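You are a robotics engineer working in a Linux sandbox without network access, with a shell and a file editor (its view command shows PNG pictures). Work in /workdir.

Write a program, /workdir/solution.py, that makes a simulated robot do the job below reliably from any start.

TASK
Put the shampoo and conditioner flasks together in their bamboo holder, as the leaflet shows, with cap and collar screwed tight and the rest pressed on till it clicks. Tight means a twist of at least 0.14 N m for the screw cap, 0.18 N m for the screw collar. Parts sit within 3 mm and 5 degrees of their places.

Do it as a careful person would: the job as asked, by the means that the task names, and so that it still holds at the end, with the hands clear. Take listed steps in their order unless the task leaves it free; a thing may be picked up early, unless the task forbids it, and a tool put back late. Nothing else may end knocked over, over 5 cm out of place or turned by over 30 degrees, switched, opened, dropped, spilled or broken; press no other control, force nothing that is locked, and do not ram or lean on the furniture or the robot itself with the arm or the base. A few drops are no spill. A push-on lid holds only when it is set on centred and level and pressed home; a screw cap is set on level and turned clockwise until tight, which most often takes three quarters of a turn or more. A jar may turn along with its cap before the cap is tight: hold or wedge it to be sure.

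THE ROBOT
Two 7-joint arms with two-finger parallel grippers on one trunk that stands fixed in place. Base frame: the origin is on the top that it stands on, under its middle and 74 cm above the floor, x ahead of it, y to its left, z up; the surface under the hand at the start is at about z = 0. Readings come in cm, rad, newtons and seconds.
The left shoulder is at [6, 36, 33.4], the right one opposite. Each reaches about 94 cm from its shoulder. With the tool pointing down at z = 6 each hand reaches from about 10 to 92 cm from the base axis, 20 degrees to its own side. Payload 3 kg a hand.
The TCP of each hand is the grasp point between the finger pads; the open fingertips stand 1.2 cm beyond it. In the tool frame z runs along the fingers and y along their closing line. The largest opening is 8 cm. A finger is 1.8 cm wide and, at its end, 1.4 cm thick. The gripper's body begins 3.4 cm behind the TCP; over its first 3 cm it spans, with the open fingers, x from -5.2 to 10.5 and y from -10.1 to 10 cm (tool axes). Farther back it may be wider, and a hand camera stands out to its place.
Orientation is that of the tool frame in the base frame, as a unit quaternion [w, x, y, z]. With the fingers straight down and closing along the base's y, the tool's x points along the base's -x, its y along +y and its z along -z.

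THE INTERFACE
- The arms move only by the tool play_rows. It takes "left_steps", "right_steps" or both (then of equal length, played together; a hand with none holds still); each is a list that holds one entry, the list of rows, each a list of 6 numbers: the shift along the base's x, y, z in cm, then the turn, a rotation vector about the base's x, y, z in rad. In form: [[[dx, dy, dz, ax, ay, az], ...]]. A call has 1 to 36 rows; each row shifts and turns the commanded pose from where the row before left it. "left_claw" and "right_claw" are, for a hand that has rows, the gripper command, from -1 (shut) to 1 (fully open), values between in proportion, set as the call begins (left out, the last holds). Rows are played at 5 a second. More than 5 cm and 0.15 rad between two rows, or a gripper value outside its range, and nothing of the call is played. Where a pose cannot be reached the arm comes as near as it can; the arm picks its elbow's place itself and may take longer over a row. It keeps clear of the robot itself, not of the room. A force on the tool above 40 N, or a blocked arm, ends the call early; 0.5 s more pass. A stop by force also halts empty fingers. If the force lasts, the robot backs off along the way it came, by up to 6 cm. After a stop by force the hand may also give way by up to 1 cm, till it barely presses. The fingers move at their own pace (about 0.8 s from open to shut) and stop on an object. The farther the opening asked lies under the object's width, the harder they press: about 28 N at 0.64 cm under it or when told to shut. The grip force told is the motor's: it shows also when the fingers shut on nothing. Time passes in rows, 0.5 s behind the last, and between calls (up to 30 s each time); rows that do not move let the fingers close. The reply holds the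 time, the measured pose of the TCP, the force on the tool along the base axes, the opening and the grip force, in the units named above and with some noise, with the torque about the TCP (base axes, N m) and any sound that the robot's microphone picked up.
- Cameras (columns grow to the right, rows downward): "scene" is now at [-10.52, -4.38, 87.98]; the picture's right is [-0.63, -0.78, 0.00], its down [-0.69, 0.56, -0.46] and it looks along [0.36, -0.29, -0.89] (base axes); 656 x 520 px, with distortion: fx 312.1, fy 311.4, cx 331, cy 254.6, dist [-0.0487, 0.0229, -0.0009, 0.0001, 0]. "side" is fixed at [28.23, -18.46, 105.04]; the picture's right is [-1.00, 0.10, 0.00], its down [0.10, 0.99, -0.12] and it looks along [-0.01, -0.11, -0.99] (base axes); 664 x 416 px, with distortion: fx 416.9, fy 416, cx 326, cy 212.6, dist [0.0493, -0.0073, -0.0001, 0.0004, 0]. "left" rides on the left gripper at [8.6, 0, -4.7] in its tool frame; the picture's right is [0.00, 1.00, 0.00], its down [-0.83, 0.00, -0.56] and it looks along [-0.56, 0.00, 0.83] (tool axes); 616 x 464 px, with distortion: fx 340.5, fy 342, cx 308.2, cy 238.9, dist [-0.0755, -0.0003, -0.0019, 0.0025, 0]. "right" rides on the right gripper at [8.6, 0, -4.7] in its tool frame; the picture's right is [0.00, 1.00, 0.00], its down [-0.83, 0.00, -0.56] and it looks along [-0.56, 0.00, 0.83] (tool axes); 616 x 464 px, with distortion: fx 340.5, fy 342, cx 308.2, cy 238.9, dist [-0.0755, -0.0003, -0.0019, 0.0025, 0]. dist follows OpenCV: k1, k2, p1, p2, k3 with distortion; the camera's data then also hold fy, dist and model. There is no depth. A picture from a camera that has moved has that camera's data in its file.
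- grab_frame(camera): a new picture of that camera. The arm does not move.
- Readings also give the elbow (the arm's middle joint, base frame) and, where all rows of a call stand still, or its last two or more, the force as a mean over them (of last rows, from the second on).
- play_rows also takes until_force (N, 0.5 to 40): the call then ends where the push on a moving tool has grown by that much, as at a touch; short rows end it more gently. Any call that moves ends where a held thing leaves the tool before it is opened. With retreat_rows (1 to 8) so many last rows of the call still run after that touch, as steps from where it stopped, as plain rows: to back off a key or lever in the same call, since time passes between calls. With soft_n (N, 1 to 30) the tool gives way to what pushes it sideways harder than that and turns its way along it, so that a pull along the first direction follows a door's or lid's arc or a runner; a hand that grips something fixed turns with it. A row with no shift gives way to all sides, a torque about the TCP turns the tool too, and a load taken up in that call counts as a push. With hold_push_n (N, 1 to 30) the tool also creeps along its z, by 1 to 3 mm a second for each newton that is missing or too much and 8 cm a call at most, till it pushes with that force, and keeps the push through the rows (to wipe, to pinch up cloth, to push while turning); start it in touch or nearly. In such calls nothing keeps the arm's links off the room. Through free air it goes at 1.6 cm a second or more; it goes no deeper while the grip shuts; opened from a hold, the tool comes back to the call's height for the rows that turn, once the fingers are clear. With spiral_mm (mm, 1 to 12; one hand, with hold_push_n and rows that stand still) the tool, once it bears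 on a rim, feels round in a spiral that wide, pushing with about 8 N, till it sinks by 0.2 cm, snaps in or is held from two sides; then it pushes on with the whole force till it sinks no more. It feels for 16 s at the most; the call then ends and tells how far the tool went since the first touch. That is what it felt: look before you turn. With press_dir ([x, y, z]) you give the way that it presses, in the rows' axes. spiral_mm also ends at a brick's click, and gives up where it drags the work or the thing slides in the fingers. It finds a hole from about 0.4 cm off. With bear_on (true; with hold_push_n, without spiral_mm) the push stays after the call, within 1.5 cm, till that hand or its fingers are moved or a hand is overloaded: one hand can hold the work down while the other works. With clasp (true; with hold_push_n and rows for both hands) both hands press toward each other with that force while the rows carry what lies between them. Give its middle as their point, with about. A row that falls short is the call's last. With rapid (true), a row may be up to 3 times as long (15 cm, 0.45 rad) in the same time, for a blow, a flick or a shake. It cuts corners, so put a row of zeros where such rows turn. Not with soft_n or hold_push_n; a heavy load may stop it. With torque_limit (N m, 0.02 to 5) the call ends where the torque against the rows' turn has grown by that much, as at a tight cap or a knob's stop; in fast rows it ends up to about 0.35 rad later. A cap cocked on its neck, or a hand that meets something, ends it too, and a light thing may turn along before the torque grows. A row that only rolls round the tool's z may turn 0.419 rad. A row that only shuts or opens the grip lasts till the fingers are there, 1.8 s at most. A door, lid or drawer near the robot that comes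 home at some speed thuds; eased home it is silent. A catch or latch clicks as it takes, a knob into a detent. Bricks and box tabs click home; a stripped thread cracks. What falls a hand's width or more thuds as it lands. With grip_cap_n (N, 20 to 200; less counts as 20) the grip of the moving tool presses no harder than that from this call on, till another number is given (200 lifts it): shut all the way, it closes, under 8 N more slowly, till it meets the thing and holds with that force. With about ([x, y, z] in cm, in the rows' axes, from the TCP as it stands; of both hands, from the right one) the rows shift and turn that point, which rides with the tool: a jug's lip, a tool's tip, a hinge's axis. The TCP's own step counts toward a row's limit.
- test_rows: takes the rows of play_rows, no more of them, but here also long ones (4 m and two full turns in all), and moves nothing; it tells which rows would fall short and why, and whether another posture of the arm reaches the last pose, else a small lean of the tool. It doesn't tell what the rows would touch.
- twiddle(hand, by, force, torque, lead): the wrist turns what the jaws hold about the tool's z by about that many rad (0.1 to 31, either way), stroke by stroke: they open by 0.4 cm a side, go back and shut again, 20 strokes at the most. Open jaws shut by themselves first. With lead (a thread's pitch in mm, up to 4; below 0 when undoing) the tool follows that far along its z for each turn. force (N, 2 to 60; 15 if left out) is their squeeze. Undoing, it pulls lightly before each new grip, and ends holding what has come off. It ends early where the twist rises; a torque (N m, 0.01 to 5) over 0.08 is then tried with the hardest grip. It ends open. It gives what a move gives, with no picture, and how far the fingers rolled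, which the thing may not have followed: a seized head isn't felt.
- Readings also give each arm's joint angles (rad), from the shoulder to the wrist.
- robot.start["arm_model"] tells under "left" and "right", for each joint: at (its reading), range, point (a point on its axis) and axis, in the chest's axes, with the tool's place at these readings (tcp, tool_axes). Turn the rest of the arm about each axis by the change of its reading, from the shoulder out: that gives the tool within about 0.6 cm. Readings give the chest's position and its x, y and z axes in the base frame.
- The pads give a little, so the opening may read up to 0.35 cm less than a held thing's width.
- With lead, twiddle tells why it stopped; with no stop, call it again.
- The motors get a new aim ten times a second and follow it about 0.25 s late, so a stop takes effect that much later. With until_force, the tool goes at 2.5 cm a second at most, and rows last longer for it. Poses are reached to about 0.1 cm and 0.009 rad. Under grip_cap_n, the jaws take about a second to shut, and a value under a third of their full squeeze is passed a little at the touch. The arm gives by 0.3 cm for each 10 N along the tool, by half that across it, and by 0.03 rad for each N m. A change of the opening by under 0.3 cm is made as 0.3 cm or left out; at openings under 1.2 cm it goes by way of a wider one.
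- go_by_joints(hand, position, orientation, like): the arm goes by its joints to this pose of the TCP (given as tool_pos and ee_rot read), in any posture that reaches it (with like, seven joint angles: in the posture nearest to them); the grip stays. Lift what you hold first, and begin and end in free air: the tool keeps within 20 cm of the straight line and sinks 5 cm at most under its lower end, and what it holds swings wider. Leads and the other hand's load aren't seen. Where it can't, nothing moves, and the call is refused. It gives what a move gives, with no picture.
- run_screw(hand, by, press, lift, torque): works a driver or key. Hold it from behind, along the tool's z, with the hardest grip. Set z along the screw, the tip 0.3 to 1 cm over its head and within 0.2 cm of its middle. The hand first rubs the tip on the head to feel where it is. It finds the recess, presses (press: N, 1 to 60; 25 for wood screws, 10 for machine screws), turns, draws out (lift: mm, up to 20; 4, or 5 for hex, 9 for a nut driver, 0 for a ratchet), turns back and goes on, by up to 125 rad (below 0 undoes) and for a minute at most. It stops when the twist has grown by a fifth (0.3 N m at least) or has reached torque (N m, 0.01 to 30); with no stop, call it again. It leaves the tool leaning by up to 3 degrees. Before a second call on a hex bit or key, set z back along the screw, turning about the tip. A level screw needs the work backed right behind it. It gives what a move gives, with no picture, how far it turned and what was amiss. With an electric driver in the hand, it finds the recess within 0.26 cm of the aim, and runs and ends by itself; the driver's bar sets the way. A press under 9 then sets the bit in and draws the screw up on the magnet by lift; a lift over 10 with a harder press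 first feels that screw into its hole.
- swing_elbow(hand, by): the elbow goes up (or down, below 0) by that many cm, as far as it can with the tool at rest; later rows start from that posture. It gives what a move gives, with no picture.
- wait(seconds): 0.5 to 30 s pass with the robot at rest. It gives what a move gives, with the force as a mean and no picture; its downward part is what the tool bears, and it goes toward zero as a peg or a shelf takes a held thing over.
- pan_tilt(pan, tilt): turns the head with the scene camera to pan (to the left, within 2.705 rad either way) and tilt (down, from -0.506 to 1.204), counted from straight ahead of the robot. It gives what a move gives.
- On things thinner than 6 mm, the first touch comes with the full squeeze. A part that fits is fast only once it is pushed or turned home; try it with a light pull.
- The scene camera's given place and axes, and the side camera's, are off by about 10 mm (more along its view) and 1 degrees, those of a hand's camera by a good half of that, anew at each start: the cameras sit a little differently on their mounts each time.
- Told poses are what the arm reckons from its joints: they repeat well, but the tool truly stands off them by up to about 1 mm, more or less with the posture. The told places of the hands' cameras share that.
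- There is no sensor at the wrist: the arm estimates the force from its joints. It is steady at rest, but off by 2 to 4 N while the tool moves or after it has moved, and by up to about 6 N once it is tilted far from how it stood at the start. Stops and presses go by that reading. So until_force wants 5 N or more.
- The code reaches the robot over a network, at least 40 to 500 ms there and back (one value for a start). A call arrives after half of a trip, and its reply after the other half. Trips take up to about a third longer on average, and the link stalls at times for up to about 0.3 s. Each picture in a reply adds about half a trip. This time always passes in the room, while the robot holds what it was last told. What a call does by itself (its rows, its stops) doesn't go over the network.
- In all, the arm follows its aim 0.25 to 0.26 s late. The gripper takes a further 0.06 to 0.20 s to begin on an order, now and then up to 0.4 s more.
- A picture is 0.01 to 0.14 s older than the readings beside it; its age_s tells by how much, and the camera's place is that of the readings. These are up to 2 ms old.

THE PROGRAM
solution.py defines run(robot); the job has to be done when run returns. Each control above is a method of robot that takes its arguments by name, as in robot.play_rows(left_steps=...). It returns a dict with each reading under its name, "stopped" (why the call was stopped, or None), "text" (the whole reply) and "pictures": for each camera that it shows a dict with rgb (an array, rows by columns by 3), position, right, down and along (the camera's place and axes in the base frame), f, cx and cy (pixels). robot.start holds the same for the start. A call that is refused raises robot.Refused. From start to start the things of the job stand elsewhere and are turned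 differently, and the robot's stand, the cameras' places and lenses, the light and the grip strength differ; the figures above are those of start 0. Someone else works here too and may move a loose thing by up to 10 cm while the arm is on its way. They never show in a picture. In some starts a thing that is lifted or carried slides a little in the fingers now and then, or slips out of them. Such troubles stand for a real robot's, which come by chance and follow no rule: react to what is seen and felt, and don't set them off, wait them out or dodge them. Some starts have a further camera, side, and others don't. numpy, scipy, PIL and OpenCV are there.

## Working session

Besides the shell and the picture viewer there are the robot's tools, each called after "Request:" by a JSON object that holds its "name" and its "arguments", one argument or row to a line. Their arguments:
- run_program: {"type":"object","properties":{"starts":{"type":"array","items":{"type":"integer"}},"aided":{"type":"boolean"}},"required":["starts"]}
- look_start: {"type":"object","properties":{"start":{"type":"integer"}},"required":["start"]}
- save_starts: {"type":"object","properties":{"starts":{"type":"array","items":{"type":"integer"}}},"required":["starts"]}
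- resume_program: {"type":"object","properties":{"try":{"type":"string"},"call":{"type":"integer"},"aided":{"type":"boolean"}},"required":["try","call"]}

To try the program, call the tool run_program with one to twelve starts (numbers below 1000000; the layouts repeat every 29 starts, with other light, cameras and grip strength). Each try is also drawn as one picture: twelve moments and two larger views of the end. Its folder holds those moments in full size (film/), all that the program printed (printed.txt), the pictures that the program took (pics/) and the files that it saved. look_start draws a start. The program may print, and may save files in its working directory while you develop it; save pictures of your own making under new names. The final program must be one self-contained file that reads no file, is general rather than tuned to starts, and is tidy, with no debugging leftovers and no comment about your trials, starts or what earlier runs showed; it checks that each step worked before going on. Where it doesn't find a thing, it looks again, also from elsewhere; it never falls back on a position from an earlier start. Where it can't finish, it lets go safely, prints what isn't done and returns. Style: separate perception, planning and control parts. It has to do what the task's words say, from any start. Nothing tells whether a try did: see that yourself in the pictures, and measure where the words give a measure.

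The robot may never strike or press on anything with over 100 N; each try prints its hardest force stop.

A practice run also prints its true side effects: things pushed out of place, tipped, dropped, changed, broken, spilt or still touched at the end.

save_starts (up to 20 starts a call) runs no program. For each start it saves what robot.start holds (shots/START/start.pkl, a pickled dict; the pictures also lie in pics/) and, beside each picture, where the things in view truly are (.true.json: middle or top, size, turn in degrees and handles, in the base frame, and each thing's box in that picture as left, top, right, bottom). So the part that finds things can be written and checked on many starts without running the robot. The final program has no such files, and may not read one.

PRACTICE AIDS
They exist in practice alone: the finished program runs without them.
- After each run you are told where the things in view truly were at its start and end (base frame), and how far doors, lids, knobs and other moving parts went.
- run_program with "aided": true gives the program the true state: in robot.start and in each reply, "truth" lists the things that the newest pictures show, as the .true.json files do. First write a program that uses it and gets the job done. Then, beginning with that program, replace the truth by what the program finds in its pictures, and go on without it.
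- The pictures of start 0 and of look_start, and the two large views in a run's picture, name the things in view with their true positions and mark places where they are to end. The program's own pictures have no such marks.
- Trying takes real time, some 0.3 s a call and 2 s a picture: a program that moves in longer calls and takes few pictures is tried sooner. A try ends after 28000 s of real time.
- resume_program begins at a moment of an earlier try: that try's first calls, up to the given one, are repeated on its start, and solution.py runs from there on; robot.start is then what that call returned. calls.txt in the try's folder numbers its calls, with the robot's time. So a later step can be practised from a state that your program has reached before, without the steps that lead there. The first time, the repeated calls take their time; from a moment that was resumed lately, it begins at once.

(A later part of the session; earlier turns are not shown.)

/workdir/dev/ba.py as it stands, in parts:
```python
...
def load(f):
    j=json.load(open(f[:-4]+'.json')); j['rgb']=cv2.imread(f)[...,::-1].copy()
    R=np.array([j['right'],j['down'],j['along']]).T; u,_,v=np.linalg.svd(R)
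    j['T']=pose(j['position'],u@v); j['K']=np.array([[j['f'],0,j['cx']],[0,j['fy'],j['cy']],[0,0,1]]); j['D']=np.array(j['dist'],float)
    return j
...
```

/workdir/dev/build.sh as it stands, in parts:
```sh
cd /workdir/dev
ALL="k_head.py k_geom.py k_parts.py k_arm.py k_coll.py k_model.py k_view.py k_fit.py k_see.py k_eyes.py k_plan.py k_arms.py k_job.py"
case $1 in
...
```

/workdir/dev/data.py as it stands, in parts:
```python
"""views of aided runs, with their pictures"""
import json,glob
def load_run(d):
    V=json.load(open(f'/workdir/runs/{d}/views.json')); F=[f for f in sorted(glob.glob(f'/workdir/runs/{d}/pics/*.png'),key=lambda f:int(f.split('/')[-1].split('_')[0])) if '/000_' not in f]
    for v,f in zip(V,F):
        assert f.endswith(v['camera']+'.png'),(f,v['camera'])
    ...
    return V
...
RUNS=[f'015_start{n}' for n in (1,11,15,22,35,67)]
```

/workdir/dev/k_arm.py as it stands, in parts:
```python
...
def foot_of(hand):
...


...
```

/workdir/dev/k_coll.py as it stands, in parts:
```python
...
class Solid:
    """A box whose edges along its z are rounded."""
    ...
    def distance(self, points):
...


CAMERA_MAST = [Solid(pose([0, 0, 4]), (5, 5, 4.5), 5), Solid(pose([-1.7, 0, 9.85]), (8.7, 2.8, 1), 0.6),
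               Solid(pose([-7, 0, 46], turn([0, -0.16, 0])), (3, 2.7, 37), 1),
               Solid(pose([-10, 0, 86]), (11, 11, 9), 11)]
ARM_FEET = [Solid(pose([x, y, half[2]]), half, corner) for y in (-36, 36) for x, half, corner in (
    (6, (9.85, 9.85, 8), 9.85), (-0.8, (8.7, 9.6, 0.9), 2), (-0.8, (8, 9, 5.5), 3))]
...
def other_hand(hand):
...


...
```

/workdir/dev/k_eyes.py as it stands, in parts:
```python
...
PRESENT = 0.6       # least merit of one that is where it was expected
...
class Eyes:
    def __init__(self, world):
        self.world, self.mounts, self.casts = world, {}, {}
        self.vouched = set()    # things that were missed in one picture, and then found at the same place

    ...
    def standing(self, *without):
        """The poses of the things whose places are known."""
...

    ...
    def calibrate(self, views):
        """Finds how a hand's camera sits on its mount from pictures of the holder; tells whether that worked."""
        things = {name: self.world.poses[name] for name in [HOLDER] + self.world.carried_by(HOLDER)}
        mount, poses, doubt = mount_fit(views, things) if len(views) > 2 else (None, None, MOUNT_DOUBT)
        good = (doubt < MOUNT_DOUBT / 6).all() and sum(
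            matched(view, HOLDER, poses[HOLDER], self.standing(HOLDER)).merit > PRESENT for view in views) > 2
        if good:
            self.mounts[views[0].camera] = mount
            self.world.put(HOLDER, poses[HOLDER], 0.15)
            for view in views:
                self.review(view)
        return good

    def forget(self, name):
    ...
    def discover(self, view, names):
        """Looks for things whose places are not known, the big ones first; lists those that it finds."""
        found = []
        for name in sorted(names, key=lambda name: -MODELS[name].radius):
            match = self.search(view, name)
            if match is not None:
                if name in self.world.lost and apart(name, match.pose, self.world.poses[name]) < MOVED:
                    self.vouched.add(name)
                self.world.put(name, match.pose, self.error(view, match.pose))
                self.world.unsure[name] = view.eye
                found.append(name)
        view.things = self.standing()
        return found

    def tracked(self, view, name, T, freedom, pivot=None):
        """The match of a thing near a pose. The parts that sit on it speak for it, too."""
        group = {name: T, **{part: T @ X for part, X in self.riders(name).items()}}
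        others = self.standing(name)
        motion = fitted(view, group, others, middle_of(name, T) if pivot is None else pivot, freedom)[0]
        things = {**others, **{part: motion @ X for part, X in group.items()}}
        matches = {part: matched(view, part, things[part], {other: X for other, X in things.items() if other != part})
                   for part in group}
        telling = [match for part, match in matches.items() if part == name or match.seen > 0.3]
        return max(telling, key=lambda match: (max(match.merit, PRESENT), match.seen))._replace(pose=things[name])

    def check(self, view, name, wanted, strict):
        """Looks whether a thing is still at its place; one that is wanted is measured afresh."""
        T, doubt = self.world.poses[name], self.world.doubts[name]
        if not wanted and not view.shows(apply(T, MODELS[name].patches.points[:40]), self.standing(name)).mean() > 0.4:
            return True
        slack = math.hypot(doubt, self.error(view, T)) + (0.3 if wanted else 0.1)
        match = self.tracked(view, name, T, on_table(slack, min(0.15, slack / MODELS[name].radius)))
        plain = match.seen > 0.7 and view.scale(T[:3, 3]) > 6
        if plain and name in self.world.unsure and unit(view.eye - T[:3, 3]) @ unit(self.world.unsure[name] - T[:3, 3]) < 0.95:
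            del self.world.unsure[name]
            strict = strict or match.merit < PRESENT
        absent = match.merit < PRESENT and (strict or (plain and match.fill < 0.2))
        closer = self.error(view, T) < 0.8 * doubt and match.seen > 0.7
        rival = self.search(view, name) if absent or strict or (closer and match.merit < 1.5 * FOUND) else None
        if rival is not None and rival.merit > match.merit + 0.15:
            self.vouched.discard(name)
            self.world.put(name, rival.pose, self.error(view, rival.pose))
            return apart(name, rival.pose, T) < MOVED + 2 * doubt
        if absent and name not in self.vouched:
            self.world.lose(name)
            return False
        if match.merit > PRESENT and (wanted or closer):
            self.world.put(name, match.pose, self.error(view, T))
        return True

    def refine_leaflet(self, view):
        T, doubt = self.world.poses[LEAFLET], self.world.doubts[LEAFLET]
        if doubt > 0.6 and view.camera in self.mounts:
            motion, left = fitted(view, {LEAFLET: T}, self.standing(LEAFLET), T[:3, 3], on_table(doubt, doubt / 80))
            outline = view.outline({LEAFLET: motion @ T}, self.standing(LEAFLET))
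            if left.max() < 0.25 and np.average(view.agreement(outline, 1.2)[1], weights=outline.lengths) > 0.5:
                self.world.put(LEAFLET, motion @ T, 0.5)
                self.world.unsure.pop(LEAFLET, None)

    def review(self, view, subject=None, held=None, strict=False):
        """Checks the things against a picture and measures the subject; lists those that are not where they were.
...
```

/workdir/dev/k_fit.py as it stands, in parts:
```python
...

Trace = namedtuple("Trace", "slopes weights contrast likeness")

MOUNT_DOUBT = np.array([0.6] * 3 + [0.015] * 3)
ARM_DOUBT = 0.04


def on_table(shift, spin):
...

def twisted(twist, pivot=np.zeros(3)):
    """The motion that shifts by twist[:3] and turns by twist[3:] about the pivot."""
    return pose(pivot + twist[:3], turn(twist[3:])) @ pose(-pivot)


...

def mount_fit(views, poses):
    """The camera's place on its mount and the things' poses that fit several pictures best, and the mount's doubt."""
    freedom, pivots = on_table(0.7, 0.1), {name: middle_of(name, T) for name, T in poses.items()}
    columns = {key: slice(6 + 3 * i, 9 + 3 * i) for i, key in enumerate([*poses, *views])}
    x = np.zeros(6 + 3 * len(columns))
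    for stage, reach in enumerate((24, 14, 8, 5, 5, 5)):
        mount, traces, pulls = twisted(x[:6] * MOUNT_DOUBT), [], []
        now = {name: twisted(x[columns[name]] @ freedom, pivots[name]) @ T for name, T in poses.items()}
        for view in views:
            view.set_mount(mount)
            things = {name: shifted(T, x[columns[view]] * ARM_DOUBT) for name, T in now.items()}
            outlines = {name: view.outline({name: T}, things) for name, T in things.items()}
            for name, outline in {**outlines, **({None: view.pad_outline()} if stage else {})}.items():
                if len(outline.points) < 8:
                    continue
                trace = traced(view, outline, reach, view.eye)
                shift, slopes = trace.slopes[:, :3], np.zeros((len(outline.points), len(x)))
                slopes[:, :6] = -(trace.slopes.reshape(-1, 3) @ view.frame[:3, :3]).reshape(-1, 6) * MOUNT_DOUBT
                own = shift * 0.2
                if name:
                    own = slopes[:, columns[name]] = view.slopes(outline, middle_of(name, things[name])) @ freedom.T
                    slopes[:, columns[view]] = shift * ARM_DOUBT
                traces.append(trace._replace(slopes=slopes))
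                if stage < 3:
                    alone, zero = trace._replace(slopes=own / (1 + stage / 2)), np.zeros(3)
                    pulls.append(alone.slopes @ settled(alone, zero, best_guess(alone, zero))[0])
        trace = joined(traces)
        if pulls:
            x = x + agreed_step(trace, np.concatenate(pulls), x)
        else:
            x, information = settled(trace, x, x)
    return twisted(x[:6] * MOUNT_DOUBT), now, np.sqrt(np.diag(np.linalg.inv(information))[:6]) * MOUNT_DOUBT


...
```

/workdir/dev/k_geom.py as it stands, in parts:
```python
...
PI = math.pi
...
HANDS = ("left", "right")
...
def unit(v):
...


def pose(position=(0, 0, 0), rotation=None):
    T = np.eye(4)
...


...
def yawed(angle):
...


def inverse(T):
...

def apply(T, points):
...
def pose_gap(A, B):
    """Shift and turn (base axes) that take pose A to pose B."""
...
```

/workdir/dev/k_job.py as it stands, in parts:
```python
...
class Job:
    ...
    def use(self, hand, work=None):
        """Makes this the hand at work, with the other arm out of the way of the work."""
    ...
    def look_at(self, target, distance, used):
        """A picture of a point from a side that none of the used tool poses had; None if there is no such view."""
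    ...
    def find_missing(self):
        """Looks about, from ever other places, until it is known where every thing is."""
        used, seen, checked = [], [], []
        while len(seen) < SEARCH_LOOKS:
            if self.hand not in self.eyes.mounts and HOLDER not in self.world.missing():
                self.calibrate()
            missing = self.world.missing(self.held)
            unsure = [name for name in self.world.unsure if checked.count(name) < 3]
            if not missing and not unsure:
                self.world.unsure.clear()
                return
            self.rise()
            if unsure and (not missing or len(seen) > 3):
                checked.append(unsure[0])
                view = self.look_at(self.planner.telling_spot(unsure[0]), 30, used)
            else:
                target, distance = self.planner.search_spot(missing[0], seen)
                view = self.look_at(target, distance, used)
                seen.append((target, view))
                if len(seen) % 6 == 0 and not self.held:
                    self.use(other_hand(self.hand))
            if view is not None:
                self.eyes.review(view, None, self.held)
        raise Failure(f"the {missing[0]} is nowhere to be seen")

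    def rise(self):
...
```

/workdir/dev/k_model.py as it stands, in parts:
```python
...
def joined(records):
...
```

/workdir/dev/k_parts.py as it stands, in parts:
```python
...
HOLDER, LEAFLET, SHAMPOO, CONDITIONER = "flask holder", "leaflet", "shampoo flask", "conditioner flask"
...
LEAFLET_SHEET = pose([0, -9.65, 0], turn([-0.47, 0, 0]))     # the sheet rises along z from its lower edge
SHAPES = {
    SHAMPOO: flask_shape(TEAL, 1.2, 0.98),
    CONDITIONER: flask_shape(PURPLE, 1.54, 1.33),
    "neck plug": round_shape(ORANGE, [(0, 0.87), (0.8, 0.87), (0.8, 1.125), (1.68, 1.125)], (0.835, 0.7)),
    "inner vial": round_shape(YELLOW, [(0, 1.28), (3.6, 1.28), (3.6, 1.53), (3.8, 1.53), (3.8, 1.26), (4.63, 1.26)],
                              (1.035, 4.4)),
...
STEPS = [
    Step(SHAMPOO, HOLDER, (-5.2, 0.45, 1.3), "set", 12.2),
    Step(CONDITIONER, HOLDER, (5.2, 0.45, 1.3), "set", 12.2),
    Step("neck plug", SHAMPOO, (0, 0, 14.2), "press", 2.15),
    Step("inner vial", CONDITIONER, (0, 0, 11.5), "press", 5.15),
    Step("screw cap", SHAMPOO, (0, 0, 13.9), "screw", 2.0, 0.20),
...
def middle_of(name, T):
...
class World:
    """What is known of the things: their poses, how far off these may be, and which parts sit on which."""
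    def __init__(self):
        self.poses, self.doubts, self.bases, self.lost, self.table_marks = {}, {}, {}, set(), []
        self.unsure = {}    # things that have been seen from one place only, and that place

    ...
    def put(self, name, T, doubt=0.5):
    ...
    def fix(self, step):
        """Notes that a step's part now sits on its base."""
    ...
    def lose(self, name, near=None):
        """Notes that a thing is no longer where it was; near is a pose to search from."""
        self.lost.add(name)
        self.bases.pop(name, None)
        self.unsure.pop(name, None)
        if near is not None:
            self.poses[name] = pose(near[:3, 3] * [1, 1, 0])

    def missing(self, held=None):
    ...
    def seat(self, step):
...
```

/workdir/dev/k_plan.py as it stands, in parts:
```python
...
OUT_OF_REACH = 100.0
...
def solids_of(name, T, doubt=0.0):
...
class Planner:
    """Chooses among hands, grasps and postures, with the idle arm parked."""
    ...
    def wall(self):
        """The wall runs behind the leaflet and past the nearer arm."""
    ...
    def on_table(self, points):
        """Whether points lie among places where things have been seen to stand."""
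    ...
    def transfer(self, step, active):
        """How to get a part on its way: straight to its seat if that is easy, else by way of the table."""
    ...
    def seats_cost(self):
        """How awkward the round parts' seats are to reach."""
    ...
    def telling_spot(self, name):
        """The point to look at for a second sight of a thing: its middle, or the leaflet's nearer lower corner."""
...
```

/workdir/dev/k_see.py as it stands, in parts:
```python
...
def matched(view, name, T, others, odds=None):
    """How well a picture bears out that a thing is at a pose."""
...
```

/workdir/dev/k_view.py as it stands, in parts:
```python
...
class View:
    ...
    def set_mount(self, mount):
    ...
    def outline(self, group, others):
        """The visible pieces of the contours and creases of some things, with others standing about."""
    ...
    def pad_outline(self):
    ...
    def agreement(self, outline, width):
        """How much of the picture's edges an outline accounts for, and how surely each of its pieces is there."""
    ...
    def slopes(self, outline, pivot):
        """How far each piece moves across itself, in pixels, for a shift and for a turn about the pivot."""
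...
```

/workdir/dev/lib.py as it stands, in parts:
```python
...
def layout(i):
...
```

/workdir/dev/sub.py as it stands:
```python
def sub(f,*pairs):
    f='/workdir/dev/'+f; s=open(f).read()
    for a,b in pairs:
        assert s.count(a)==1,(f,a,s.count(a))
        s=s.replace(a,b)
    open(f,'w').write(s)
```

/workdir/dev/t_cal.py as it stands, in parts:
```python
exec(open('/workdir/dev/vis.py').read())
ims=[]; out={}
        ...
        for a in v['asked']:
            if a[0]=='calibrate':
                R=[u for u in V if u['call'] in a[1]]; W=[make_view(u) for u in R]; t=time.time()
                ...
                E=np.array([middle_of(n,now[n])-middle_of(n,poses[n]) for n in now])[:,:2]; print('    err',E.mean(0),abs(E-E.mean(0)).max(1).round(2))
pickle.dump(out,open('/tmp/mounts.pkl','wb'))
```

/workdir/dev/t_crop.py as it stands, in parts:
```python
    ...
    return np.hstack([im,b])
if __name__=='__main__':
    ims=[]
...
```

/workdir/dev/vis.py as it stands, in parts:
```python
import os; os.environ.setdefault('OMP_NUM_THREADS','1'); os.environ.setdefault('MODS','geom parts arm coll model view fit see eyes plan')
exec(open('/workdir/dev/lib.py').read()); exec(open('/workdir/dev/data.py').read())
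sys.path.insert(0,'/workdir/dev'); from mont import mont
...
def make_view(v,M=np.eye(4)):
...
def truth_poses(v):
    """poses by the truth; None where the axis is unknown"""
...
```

View /tmp/g.png

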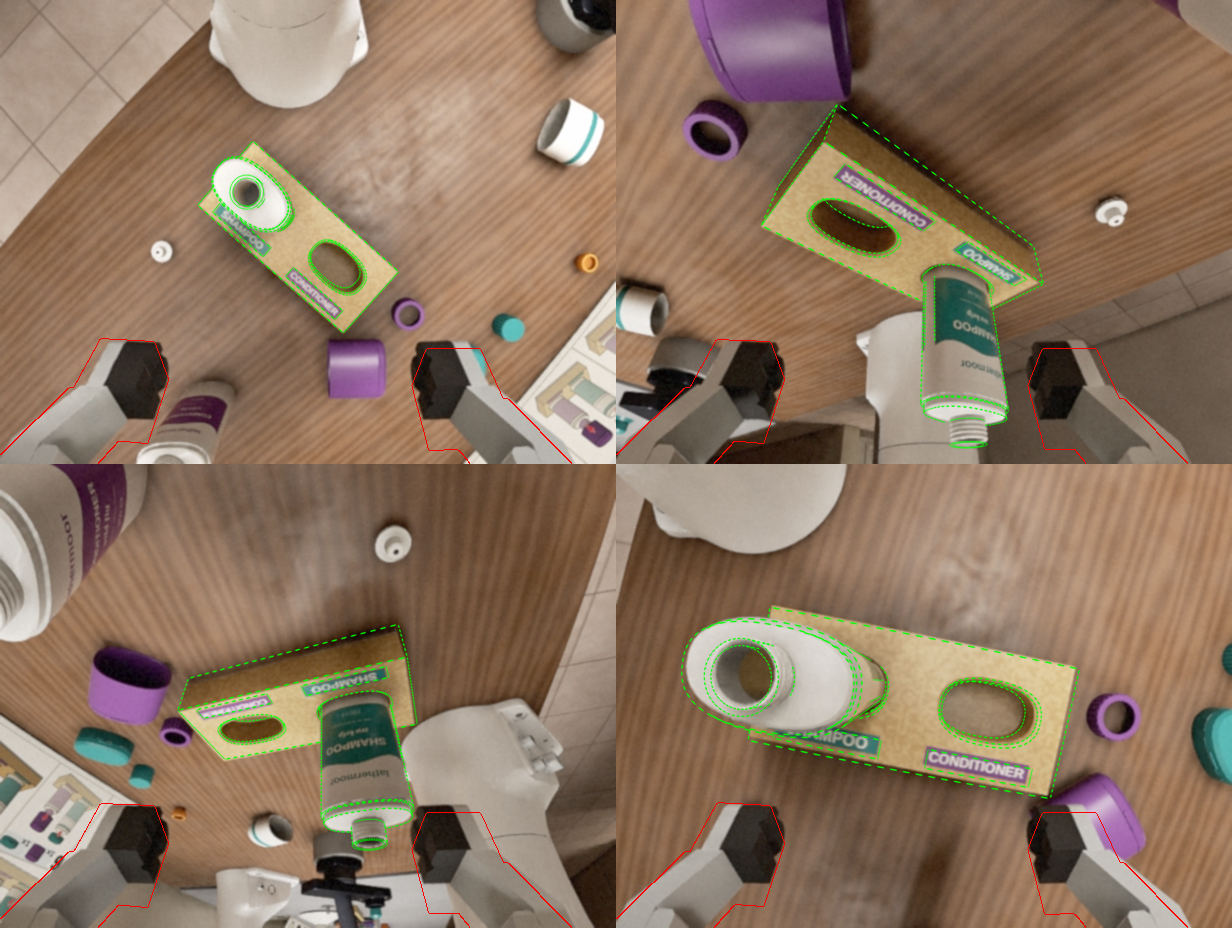

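```bash
cd /workdir/dev; cat t_cal.py; cat > t_cal2.py <<'E'
"""calibration under made-up mount errors"""
exec(open('/workdir/dev/vis.py').read())
MO=pickle.load(open('/tmp/mounts.pkl','rb')); N=int(sys.argv[2]); rg=np.random.default_rng(5); sets=[]
for d in RUNS+['016_start11','016_start35']:
    V=load_run(d); byc={v['call']:i for i,v in enumerate(V)}
    for v in V:
        for k,a,*_ in v['asked']:
            if k=='calibrate' and len(a)>=4: sets.append((d,v['camera'],[V[byc[c] if d<'016' else c] for c in a],v))
def score(W,now):
    out=[]
    for w in W:
        o=w.outline({HOLDER:now[HOLDER]},now); out.append(np.average(w.agreement(o,1.0)[1],weights=o.lengths))
    return np.array(out)
for d,cam,vs,last in sets[int(sys.argv[1])::2]:
    ref=MO.get((d.replace('016','015'),cam))
    if ref is None: continue
    W=[make_view(v) for v in vs]; told=[w.told@ref for w in W]; TP={}
    for v in vs: TP.update(truth_poses(v))
    names=[HOLDER]+[n for n in last['bases']]; res=[]; t=time.time()
    for k in range(N):
        e=ref if k==0 else twisted(rg.normal(0,1,6)*[.5,.5,.6,.009,.009,.009])
        for w,T in zip(W,told): w.told=T@inverse(e)
        off=twisted(rg.normal(0,1,3)@on_table(.15 if len(names)>1 else .7,.01),TP[HOLDER][:3,3])
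        P={n:off@(TP[HOLDER] if n==HOLDER else TP[HOLDER]@inverse(last['poses'][HOLDER])@last['poses'][n]) for n in names}
        m,now,doubt=mount_fit(W,P)
        for w in W: w.set_mount(m)
        g=pose_gap(e,m); s=score(W,now); res.append(f"{np.linalg.norm(g[:3]):.2f}/{np.linalg.norm(g[3:])*100:.1f}({s.mean():.2f},{s.min():.2f})")
    print(d[2:].replace('start',''),cam[0],len(names),' '.join(res),f'{(time.time()-t)/N:.1f}s')
E
(python3 t_cal2.py 0 6 > /tmp/r0.txt 2>&1 & python3 t_cal2.py 1 6 > /tmp/r1.txt 2>&1; wait); cat /tmp/r0.txt /tmp/r1.txt
```

```text
exec(open('/workdir/dev/vis.py').read())
ims=[]; out={}
for d in RUNS:
    V=load_run(d)
    for last,v in enumerate(V):
        for a in v['asked']:
            if a[0]=='calibrate':
                R=[u for u in V if u['call'] in a[1]]; W=[make_view(u) for u in R]; t=time.time()
                poses={}
                for u in R: poses.update(truth_poses(u))
                poses.pop(LEAFLET,0)
                M,now,doubt=mount_fit(W,poses); out[d,v['camera']]=M
                M2,_,_=mount_fit(W,{HOLDER:poses[HOLDER]})
                print(d,v['camera'],M[:3,3],rotvec_of(M[:3,:3]),'sd',doubt,'holder only',pose_gap(M,M2),round(time.time()-t,1))
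                E=np.array([middle_of(n,now[n])-middle_of(n,poses[n]) for n in now])[:,:2]; print('    err',E.mean(0),abs(E-E.mean(0)).max(1).round(2))
pickle.dump(out,open('/tmp/mounts.pkl','wb'))
5_1 l 1 0.02/0.2(0.83,0.77) 0.02/0.2(0.82,0.77) 0.03/0.2(0.82,0.77) 0.03/0.2(0.82,0.77) 0.03/0.2(0.82,0.76) 0.03/0.2(0.82,0.76) 0.4s
5_11 l 1 0.01/0.1(0.76,0.71) 0.01/0.1(0.76,0.71) 0.01/0.1(0.76,0.71) 0.01/0.1(0.76,0.71) 0.01/0.1(0.76,0.71) 0.01/0.1(0.76,0.71) 0.3s
5_15 l 1 0.03/0.2(0.84,0.78) 0.02/0.2(0.84,0.78) 0.03/0.2(0.84,0.79) 0.03/0.2(0.84,0.79) 0.02/0.2(0.84,0.79) 0.03/0.2(0.84,0.79) 0.3s
5_22 r 1 0.02/0.2(0.81,0.76) 0.14/1.5(0.79,0.75) 0.02/0.2(0.81,0.76) 0.02/0.2(0.81,0.76) 0.02/0.2(0.81,0.76) 0.02/0.3(0.78,0.72) 0.4s
5_35 l 1 0.02/0.2(0.83,0.80) 3.99/15.7(0.27,0.14) 0.02/0.2(0.83,0.80) 0.02/0.2(0.83,0.80) 0.02/0.2(0.83,0.80) 0.02/0.2(0.83,0.80) 0.3s
5_67 l 1 0.03/0.3(0.80,0.75) 0.03/0.3(0.80,0.75) 0.03/0.3(0.80,0.75) 0.03/0.3(0.80,0.75) 0.03/0.3(0.80,0.75) 0.55/1.8(0.56,0.27) 0.4s
6_11 r 2 0.52/2.7(0.61,0.38) 0.02/0.2(0.83,0.80) 0.21/0.8(0.65,0.58) 0.02/0.2(0.83,0.81) 0.43/1.8(0.64,0.46) 0.02/0.2(0.83,0.80) 0.5s
6_35 r 2 0.02/0.2(0.82,0.73) 0.02/0.2(0.82,0.73) 0.02/0.1(0.81,0.73) 0.02/0.2(0.82,0.74) 0.02/0.2(0.82,0.74) 0.02/0.2(0.82,0.74) 0.5s
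5_1 r 2 0.28/0.6(0.67,0.64) 0.01/0.1(0.80,0.76) 0.01/0.2(0.80,0.76) 0.01/0.2(0.79,0.76) 0.01/0.2(0.79,0.76) 0.01/0.2(0.80,0.76) 0.5s
5_11 r 2 0.57/3.2(0.58,0.32) 0.56/3.1(0.59,0.32) 0.27/1.2(0.64,0.55) 0.01/0.1(0.83,0.79) 0.01/0.1(0.83,0.79) 0.01/0.1(0.83,0.79) 0.5s
5_15 r 6 0.03/0.2(0.77,0.72) 0.03/0.3(0.77,0.72) 0.03/0.2(0.57,0.53) 0.03/0.3(0.77,0.71) 0.03/0.2(0.58,0.53) 0.03/0.3(0.76,0.71) 0.8s
5_22 l 3 0.02/0.2(0.88,0.81) 0.01/0.1(0.79,0.74) 0.02/0.2(0.88,0.81) 0.02/0.2(0.89,0.82) 0.02/0.2(0.89,0.81) 0.01/0.1(0.84,0.81) 0.6s
5_35 r 2 0.02/0.2(0.80,0.71) 0.45/4.7(0.66,0.55) 0.02/0.2(0.81,0.74) 0.02/0.2(0.74,0.70) 0.02/0.2(0.80,0.72) 0.46/4.8(0.67,0.56) 0.5s
6_11 l 1 0.02/0.2(0.75,0.69) 0.02/0.1(0.76,0.69) 0.02/0.2(0.75,0.69) 0.02/0.2(0.76,0.69) 0.02/0.1(0.76,0.69) 0.02/0.1(0.75,0.69) 0.4s
6_35 l 1 0.02/0.2(0.82,0.78) 0.02/0.2(0.82,0.78) 0.02/0.2(0.82,0.78) 0.02/0.2(0.81,0.78) 0.09/0.6(0.69,0.65) 0.02/0.2(0.82,0.78) 0.4s
```

```bash
cd /workdir/dev; python3 - <<'E'
from sub import sub
sub('k_fit.py',
("""def mount_fit(views, poses):
    \"\"\"The camera's place on its mount and the things' poses that fit several pictures best, and the mount's doubt.\"\"\"
    freedom, pivots = on_table(0.7, 0.1), {name: middle_of(name, T) for name, T in poses.items()}
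    columns = {key: slice(6 + 3 * i, 9 + 3 * i) for i, key in enumerate([*poses, *views])}
    x = np.zeros(6 + 3 * len(columns))
""","""def best_mount(views, poses):
    \"\"\"The best of several fits of a camera's mount, begun from different guesses.\"\"\"
    random, best = np.random.default_rng(0), mount_fit(views, poses, np.zeros(6))
    for attempt in range(MOUNT_TRIES):
        guess = pose_gap(np.eye(4), best.mount) / MOUNT_DOUBT if attempt % 2 == 0 else np.zeros(6)
        fit = mount_fit(views, poses, guess + random.normal(0, 0.8 if attempt % 2 else 0.3, 6))
        best = max(best, fit, key=lambda fit: fit.agreement.sum())
    for view in views:
        view.set_mount(best.mount)
    return best


def mount_fit(views, poses, guess):
    \"\"\"The camera's place on its mount and the things' poses that fit several pictures.\"\"\"
    freedom, pivots = on_table(0.7, 0.1), {name: middle_of(name, T) for name, T in poses.items()}
    columns = {key: slice(6 + 3 * i, 9 + 3 * i) for i, key in enumerate([*poses, *views])}
    x = np.r_[guess, np.zeros(3 * len(columns))]
"""),
("""                    own = slopes[:, columns[name]] = view.slopes(outline, middle_of(name, things[name])) @ freedom.T
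                    slopes[:, columns[view]] = shift * ARM_DOUBT
""","""                    slopes[:, columns[name]] = view.slopes(outline, middle_of(name, things[name])) @ freedom.T
                    slopes[:, columns[view]] = shift * ARM_DOUBT
                    own = np.c_[slopes[:, columns[name]], 0.7 * shift @ unit(pivots[name] - view.eye)]
"""),
("""np.zeros(3)
                    pulls""","""np.zeros(own.shape[1])
                    pulls"""),
("""    return twisted(x[:6] * MOUNT_DOUBT), now, np.sqrt(np.diag(np.linalg.inv(information))[:6]) * MOUNT_DOUBT
""","""    outlines = [joined([view.outline(now, {}), view.pad_outline()]) for view in views]
    agreement = [np.average(view.agreement(outline, 1.0)[1], weights=outline.lengths) for view, outline in zip(views, outlines)]
    return MountFit(mount, now, np.sqrt(np.diag(np.linalg.inv(information))[:6]), np.array(agreement))
"""),
("""ARM_DOUBT = 0.04
""","""ARM_DOUBT = 0.04
MOUNT_TRIES = 7
"""),
("""likeness")

MOUNT""","""likeness")
MountFit = namedtuple("MountFit", "mount poses doubt agreement")    # agreement: the share of each picture's outline that fits

MOUNT"""))
sub('t_cal2.py',("""        m,now,doubt=mount_fit(W,P)
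""","""        m,now,doubt,s=best_mount(W,P) if len(sys.argv)>3 else mount_fit(W,P,np.zeros(6))
"""),("s=score(W,now); ",""))
E
(python3 t_cal2.py 0 6 > /tmp/r0.txt 2>&1 & python3 t_cal2.py 1 6 > /tmp/r1.txt 2>&1; wait); cat /tmp/r0.txt /tmp/r1.txt;  (python3 t_cal2.py 0 6 b > /tmp/r0.txt 2>&1 & python3 t_cal2.py 1 6 b > /tmp/r1.txt 2>&1; wait); echo; cat /tmp/r0.txt /tmp/r1.txt
```

```text
5_1 l 1 0.02/0.2(0.84,0.79) 0.02/0.2(0.83,0.79) 0.03/0.2(0.83,0.78) 0.03/0.2(0.83,0.79) 0.02/0.3(0.83,0.79) 0.02/0.2(0.84,0.79) 0.3s
5_11 l 1 0.01/0.1(0.77,0.73) 0.02/0.2(0.76,0.73) 0.01/0.1(0.77,0.73) 0.01/0.1(0.77,0.73) 0.01/0.1(0.77,0.73) 0.01/0.1(0.77,0.73) 0.3s
5_15 l 1 0.02/0.2(0.85,0.80) 0.02/0.2(0.85,0.80) 0.02/0.2(0.85,0.80) 0.03/0.2(0.85,0.80) 0.02/0.2(0.85,0.80) 0.03/0.2(0.85,0.80) 0.3s
5_22 r 1 0.02/0.2(0.82,0.78) 0.02/0.2(0.82,0.78) 0.02/0.2(0.82,0.78) 0.02/0.2(0.82,0.78) 0.74/3.5(0.55,0.51) 0.02/0.2(0.82,0.78) 0.3s
5_35 l 1 0.02/0.2(0.84,0.81) 5.30/22.7(0.27,0.16) 0.02/0.2(0.84,0.81) 0.02/0.2(0.66,0.60) 0.02/0.2(0.84,0.81) 0.02/0.2(0.84,0.81) 0.3s
5_67 l 1 0.03/0.3(0.81,0.77) 0.03/0.3(0.81,0.77) 0.03/0.3(0.81,0.77) 0.03/0.3(0.81,0.77) 0.03/0.3(0.81,0.77) 0.13/0.4(0.78,0.77) 0.3s
6_11 r 2 0.02/0.2(0.79,0.77) 0.02/0.2(0.79,0.77) 0.02/0.2(0.79,0.77) 0.02/0.2(0.79,0.77) 0.16/0.5(0.72,0.70) 0.02/0.2(0.79,0.77) 0.5s
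6_35 r 2 0.02/0.2(0.79,0.73) 0.02/0.2(0.79,0.73) 0.03/0.2(0.79,0.74) 0.02/0.2(0.79,0.73) 0.02/0.2(0.79,0.73) 0.02/0.2(0.79,0.73) 0.5s
5_1 r 2 0.01/0.2(0.74,0.72) 0.01/0.1(0.74,0.73) 0.01/0.2(0.74,0.72) 0.01/0.2(0.74,0.72) 0.01/0.2(0.74,0.72) 0.01/0.2(0.74,0.72) 0.5s
5_11 r 2 0.01/0.1(0.78,0.75) 0.01/0.1(0.79,0.75) 0.01/0.1(0.79,0.75) 0.01/0.1(0.79,0.75) 0.01/0.1(0.79,0.75) 0.02/0.1(0.79,0.75) 0.5s
5_15 r 6 0.03/0.3(0.78,0.77) 0.03/0.3(0.77,0.77) 0.03/0.3(0.78,0.77) 0.03/0.3(0.78,0.77) 0.03/0.3(0.78,0.77) 0.03/0.3(0.78,0.77) 0.8s
5_22 l 3 0.02/0.2(0.76,0.71) 0.01/0.1(0.77,0.71) 0.02/0.2(0.76,0.71) 0.02/0.2(0.76,0.71) 0.03/0.2(0.76,0.71) 0.01/0.1(0.77,0.71) 0.6s
5_35 r 2 0.02/0.2(0.77,0.70) 0.02/0.2(0.77,0.70) 0.02/0.2(0.77,0.70) 0.02/0.2(0.77,0.70) 0.02/0.2(0.77,0.70) 0.02/0.2(0.77,0.70) 0.5s
6_11 l 1 0.02/0.2(0.77,0.71) 0.02/0.1(0.77,0.71) 0.02/0.2(0.77,0.71) 0.02/0.2(0.77,0.71) 0.02/0.1(0.77,0.71) 0.02/0.1(0.77,0.71) 0.3s
6_35 l 1 0.02/0.2(0.83,0.80) 0.02/0.2(0.83,0.80) 0.02/0.2(0.83,0.80) 1.47/5.7(0.51,0.46) 0.63/2.4(0.67,0.48) 0.02/0.2(0.83,0.80) 0.3s

5_1 l 1 0.02/0.2(0.84,0.79) 0.02/0.2(0.84,0.79) 0.02/0.2(0.84,0.79) 0.03/0.2(0.84,0.79) 0.02/0.2(0.84,0.79) 0.02/0.2(0.84,0.79) 2.5s
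5_11 l 1 0.01/0.1(0.77,0.73) 0.01/0.1(0.77,0.73) 0.01/0.1(0.77,0.73) 0.01/0.1(0.77,0.72) 0.01/0.1(0.77,0.73) 0.01/0.1(0.77,0.73) 2.4s
5_15 l 1 0.02/0.2(0.85,0.80) 0.02/0.2(0.85,0.80) 0.02/0.2(0.85,0.80) 0.03/0.2(0.85,0.80) 0.02/0.2(0.85,0.80) 0.03/0.2(0.85,0.80) 2.5s
5_22 r 1 0.02/0.2(0.82,0.78) 0.02/0.3(0.82,0.78) 0.02/0.2(0.82,0.78) 0.02/0.2(0.82,0.78) 0.02/0.3(0.82,0.78) 0.02/0.2(0.82,0.78) 2.3s
5_35 l 1 0.02/0.2(0.84,0.81) 0.02/0.1(0.84,0.81) 0.02/0.2(0.84,0.81) 0.02/0.2(0.84,0.81) 0.02/0.2(0.84,0.81) 0.02/0.2(0.84,0.81) 2.4s
5_67 l 1 0.03/0.3(0.81,0.77) 0.03/0.3(0.81,0.77) 0.03/0.3(0.81,0.77) 0.03/0.3(0.81,0.77) 0.03/0.3(0.81,0.77) 0.03/0.3(0.81,0.77) 2.3s
6_11 r 2 0.02/0.2(0.79,0.77) 0.02/0.2(0.79,0.77) 0.02/0.2(0.79,0.77) 0.02/0.2(0.79,0.77) 0.02/0.2(0.79,0.77) 0.02/0.2(0.79,0.77) 3.5s
6_35 r 2 0.02/0.2(0.79,0.73) 0.02/0.2(0.79,0.73) 0.03/0.2(0.79,0.74) 0.02/0.2(0.79,0.73) 0.02/0.2(0.79,0.73) 0.02/0.2(0.79,0.73) 3.6s
5_1 r 2 0.01/0.2(0.74,0.72) 0.01/0.1(0.74,0.73) 0.01/0.2(0.74,0.72) 0.01/0.2(0.74,0.72) 0.01/0.2(0.74,0.72) 0.01/0.2(0.74,0.72) 3.5s
5_11 r 2 0.01/0.1(0.79,0.75) 0.01/0.1(0.79,0.76) 0.01/0.1(0.79,0.75) 0.01/0.1(0.79,0.75) 0.01/0.1(0.79,0.75) 0.01/0.1(0.79,0.75) 3.6s
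5_15 r 6 0.03/0.2(0.78,0.77) 0.03/0.3(0.78,0.77) 0.03/0.3(0.78,0.77) 0.03/0.3(0.78,0.77) 0.03/0.3(0.78,0.77) 0.03/0.3(0.78,0.77) 6.2s
5_22 l 3 0.02/0.2(0.76,0.71) 0.01/0.1(0.77,0.71) 0.02/0.2(0.76,0.71) 0.02/0.2(0.76,0.71) 0.03/0.2(0.76,0.71) 0.01/0.1(0.77,0.71) 4.5s
5_35 r 2 0.02/0.2(0.77,0.70) 0.02/0.2(0.77,0.70) 0.02/0.2(0.77,0.70) 0.02/0.2(0.77,0.70) 0.02/0.2(0.77,0.70) 0.02/0.2(0.77,0.70) 3.6s
6_11 l 1 0.02/0.2(0.77,0.71) 0.02/0.1(0.77,0.71) 0.02/0.2(0.77,0.71) 0.02/0.2(0.77,0.71) 0.02/0.1(0.77,0.71) 0.02/0.1(0.77,0.71) 2.2s
6_35 l 1 0.02/0.2(0.83,0.80) 0.02/0.2(0.83,0.80) 0.02/0.2(0.83,0.80) 0.02/0.2(0.83,0.80) 0.02/0.2(0.83,0.80) 0.02/0.2(0.83,0.80) 2.3s
```

```bash
cd /workdir/dev; python3 - <<'E'
from sub import sub
sub('k_eyes.py',
("""        mount, poses, doubt = mount_fit(views, things) if len(views) > 2 else (None, None, MOUNT_DOUBT)
        good = (doubt < MOUNT_DOUBT / 6).all() and sum(
            matched(view, HOLDER, poses[HOLDER], self.standing(HOLDER)).merit > PRESENT for view in views) > 2
        if good:
            self.mounts[views[0].camera] = mount
            self.world.put(HOLDER, poses[HOLDER], 0.15)
            for view in views:
                self.review(view)
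        return good
""","""        fit = best_mount(views, things) if len(views) > 2 else None
        if fit is None or fit.doubt.max() > 1 / 6 or np.median(fit.agreement) < 0.9 - 0.06 * len(views):
            return False
        self.mounts[views[0].camera] = fit.mount
        self.world.put(HOLDER, fit.poses[HOLDER], 0.15)
        for view in views:
            self.review(view)
        return True
"""),
("""                self.world.unsure[name] = view.eye
                found.append(name)
""","""                self.world.unsure.add(name)
                self.first_views[name] = view
                found.append(name)
                self.drop_lookalikes()
"""),
("""    def tracked(""","""    def drop_lookalikes(self):
        \"\"\"Gives up finds that lie behind things found since: it was these that were seen.\"\"\"
        for name in self.world.unsure & set(SHAPES):
            if matched(self.first_views[name], name, self.world.poses[name], self.standing(name)).seen < 0.45:
                self.world.lose(name)

    def tracked("""),
("""unit(self.world.unsure[name] - T[:3, 3]) < 0.95:
            del self.world.unsure[name]
""","""unit(self.first_views[name].eye - T[:3, 3]) < 0.95:
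            self.world.unsure.remove(name)
"""),
("self.world.unsure.pop(LEAFLET, None)","self.world.unsure.discard(LEAFLET)"),
("self.world, self.mounts, self.casts = world, {}, {}","self.world, self.mounts, self.casts, self.first_views = world, {}, {}, {}"))
sub('k_parts.py',("self.unsure = {}    # things that have been seen from one place only, and that place","self.unsure = set()     # things that have been seen from one place only"),("self.unsure.pop(name, None)","self.unsure.discard(name)"))
sub('k_job.py',
("""unsure = [name for name in self.world.unsure if checked.count(name) < 3]""","""unsure = [name for name in sorted(self.world.unsure) if checked.count(name) < 4]"""),
("""                checked.append(unsure[0])
                view = self.look_at(self.planner.telling_spot(unsure[0]), 30, used)
""","""                checked.append(unsure[0])
                view = self.look_at(self.planner.telling_spot(unsure[0]), 30, used)
"""),
("""                seen.append((target, view))
                if len(seen) % 6 == 0 and not self.held:
                    self.use(other_hand(self.hand))
            if view is not None:
                self.eyes.review(view, None, self.held)
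""","""                seen.append((target, view))
            if view is not None:
                self.eyes.review(view, None, self.held)
            idle = 0 if missing != self.world.missing(self.held) or set(unsure) - self.world.unsure else idle + 1
            if idle % 3 == 2 and not self.held:
                self.use(other_hand(self.hand))
"""),
("used, seen, checked = [], [], []","used, seen, checked, idle = [], [], [], 0"))
E
cat > t_hem.py <<'E'
"""a round part rolls till it meets something: is there a plan?"""
exec(open('/workdir/dev/lib.py').read()); np.set_printoptions(suppress=True,precision=1,linewidth=170)
def case(seed):
    rg=np.random.default_rng(seed); P=layout(seed%29); W=World()
    for n,T in P.items(): W.put(n,T,.3)
    pl=Planner(W); k=int(rg.integers(2,7)); st=STEPS[k]
    if pl.seats_cost()>=OUT_OF_REACH: return None
    for s in STEPS[:k]: W.fix(s)
    sh=SHAPES[st.name]; a,b=P[st.name][:3,3],W.seat(st)[:3,3]*[1,1,0]; p=a+(b-a)*rg.uniform(0,1); hd=rg.uniform(0,2*PI)
    rests=[r for r in sh.rests if .5<r.tilt<2.6]
    if not rests: return None
    things={n:solids_of(n,T) for n,T in W.poses.items() if n!=st.name and n!=LEAFLET}; things['mast']=CAMERA_MAST; things['foot']=ARM_FEET
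    things[LEAFLET]=[Solid(P[LEAFLET]@LEAFLET_SHEET@pose([0,7,14.85]),(21,7,14.85))]; things['wall']=[pl.wall()]
    def touch(T): 
        g={n:min(s.distance(apply(T,sh.hull)).min() for s in S) for n,S in things.items()}; n=min(g,key=g.get); return g[n],n
    d=yawed(hd)[:,1]; at=lambda x,h=hd: pose(p+x*d,yawed(h+PI/2))@rests[0].pose; x=0
    if touch(at(0))[0]<.3: return None
    while touch(at(x))[0]>.12:
        x+=max(.05,touch(at(x))[0]*.8)
        if x>30: return None
    if (p+x*d)@P[LEAFLET][:3,1]<min(foot_of(h)@P[LEAFLET][:3,1] for h in HANDS)-12: return None
    W.put(st.name,at(x),.3); return pl,st,touch(at(x))[1]
if __name__=='__main__':
    for seed in eval(sys.argv[1]):
        c=case(seed)
        if c is None: continue
        pl,st,what=c; t=time.time(); m=pl.transfer(st,'left')
        print(seed,st.name,'|',what,'|','NONE' if m is None else f'ok {m.name} {m.cost:.0f}',pl.world.poses[st.name][:2,3],f'{time.time()-t:.0f}s',flush=True)
E
export OMP_NUM_THREADS=1; time (timeout 500 python3 t_hem.py 'range(0,300,2)' > /tmp/h0.txt 2>&1 & timeout 500 python3 t_hem.py 'range(1,300,2)' > /tmp/h1.txt 2>&1; wait); cat /tmp/h0.txt /tmp/h1.txt | awk -F'|' '{split($3,a," "); n[$2]++; if(a[1]=="NONE") f[$2]++} END{for(k in n) print k,n[k],f[k]+0}'; cat /tmp/h?.txt | grep -E "NONE|Error" | head -50
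```

```text
 screw cap  2 0
 mast  6 6
 screw collar  4 1
 tall flask top  8 0
 inner vial  1 0
 oval compartment  2 0
 foot  9 7
 flask holder  31 25
 short flask top  4 0
 leaflet  11 10
0 screw collar | flask holder | NONE [ 38.2 -30.8] 5s
4 nozzle insert | flask holder | NONE [36.  27.6] 6s
22 nozzle insert | foot | NONE [ 6.6 24.6] 6s
30 neck plug | mast | NONE [ 4.2 -4.2] 5s
36 inner vial | leaflet | NONE [ 57.7 -13.8] 5s
46 screw cap | mast | NONE [6.5 0.7] 5s
74 neck plug | flask holder | NONE [ 26.4 -22.9] 6s
80 screw collar | foot | NONE [ 5.4 24. ] 6s
88 screw cap | flask holder | NONE [ 23.8 -23.4] 6s
94 neck plug | flask holder | NONE [ 36. -23.] 5s
102 screw cap | leaflet | NONE [32.9  7.3] 5s
108 neck plug | screw collar | NONE [31.9 36.4] 6s
122 screw collar | foot | NONE [ 18.  -38.6] 5s
130 nozzle insert | foot | NONE [ 11.9 -27. ] 6s
134 nozzle insert | leaflet | NONE [51.7 10.7] 6s
136 screw collar | flask holder | NONE [36.   9.2] 6s
152 nozzle insert | flask holder | NONE [ 37.3 -40.9] 6s
164 screw cap | flask holder | NONE [ 35.1 -15.3] 6s
166 screw collar | flask holder | NONE [37.3 36.5] 5s
190 inner vial | flask holder | NONE [ 22.6 -33.1] 5s
202 neck plug | leaflet | NONE [44.5 -4.7] 6s
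218 screw cap | leaflet | NONE [35.4  5.4] 5s
220 nozzle insert | flask holder | NONE [ 36.3 -31. ] 6s
224 screw collar | flask holder | NONE [35.2 33.5] 6s
240 screw collar | mast | NONE [ 6.9 -0.1] 5s
246 nozzle insert | flask holder | NONE [ 27.2 -22.3] 5s
3 screw collar | leaflet | NONE [59.1 24.7] 6s
25 screw cap | mast | NONE [5.8 2.2] 6s
35 neck plug | leaflet | NONE [40.9  1.5] 5s
57 neck plug | leaflet | NONE [43.4 -3.7] 5s
65 neck plug | foot | NONE [ 16.9 -32. ] 5s
73 screw collar | foot | NONE [ 17.6 -34.1] 5s
107 neck plug | flask holder | NONE [39.3 34.4] 6s
111 screw cap | flask holder | NONE [ 25.9 -18.7] 6s
113 inner vial | flask holder | NONE [ 37.8 -11. ] 5s
117 neck plug | flask holder | NONE [ 22.6 -29.8] 6s
121 inner vial | flask holder | NONE [ 27.3 -25.4] 6s
125 screw cap | foot | NONE [ 14.5 -28.3] 5s
131 screw cap | flask holder | NONE [21.9 -2.3] 6s
135 screw cap | leaflet | NONE [43.  -2.1] 5s
145 screw cap | flask holder | NONE [ 18.9 -19.6] 6s
167 nozzle insert | flask holder | NONE [30.2 19.2] 6s
175 nozzle insert | flask holder | NONE [ 36.6 -20.3] 6s
187 screw cap | leaflet | NONE [39.6  0.2] 6s
189 inner vial | flask holder | NONE [ 35.4 -14.2] 5s
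193 nozzle insert | flask holder | NONE [ 34.3 -30.3] 6s
215 screw collar | flask holder | NONE [ 32.  -24.2] 5s
227 screw cap | mast | NONE [ 5.  -4.3] 5s
233 neck plug | mast | NONE [ 2.9 -5.7] 5s
real	8m20.012s
user	16m31.198s
sys	0m2.220s
```

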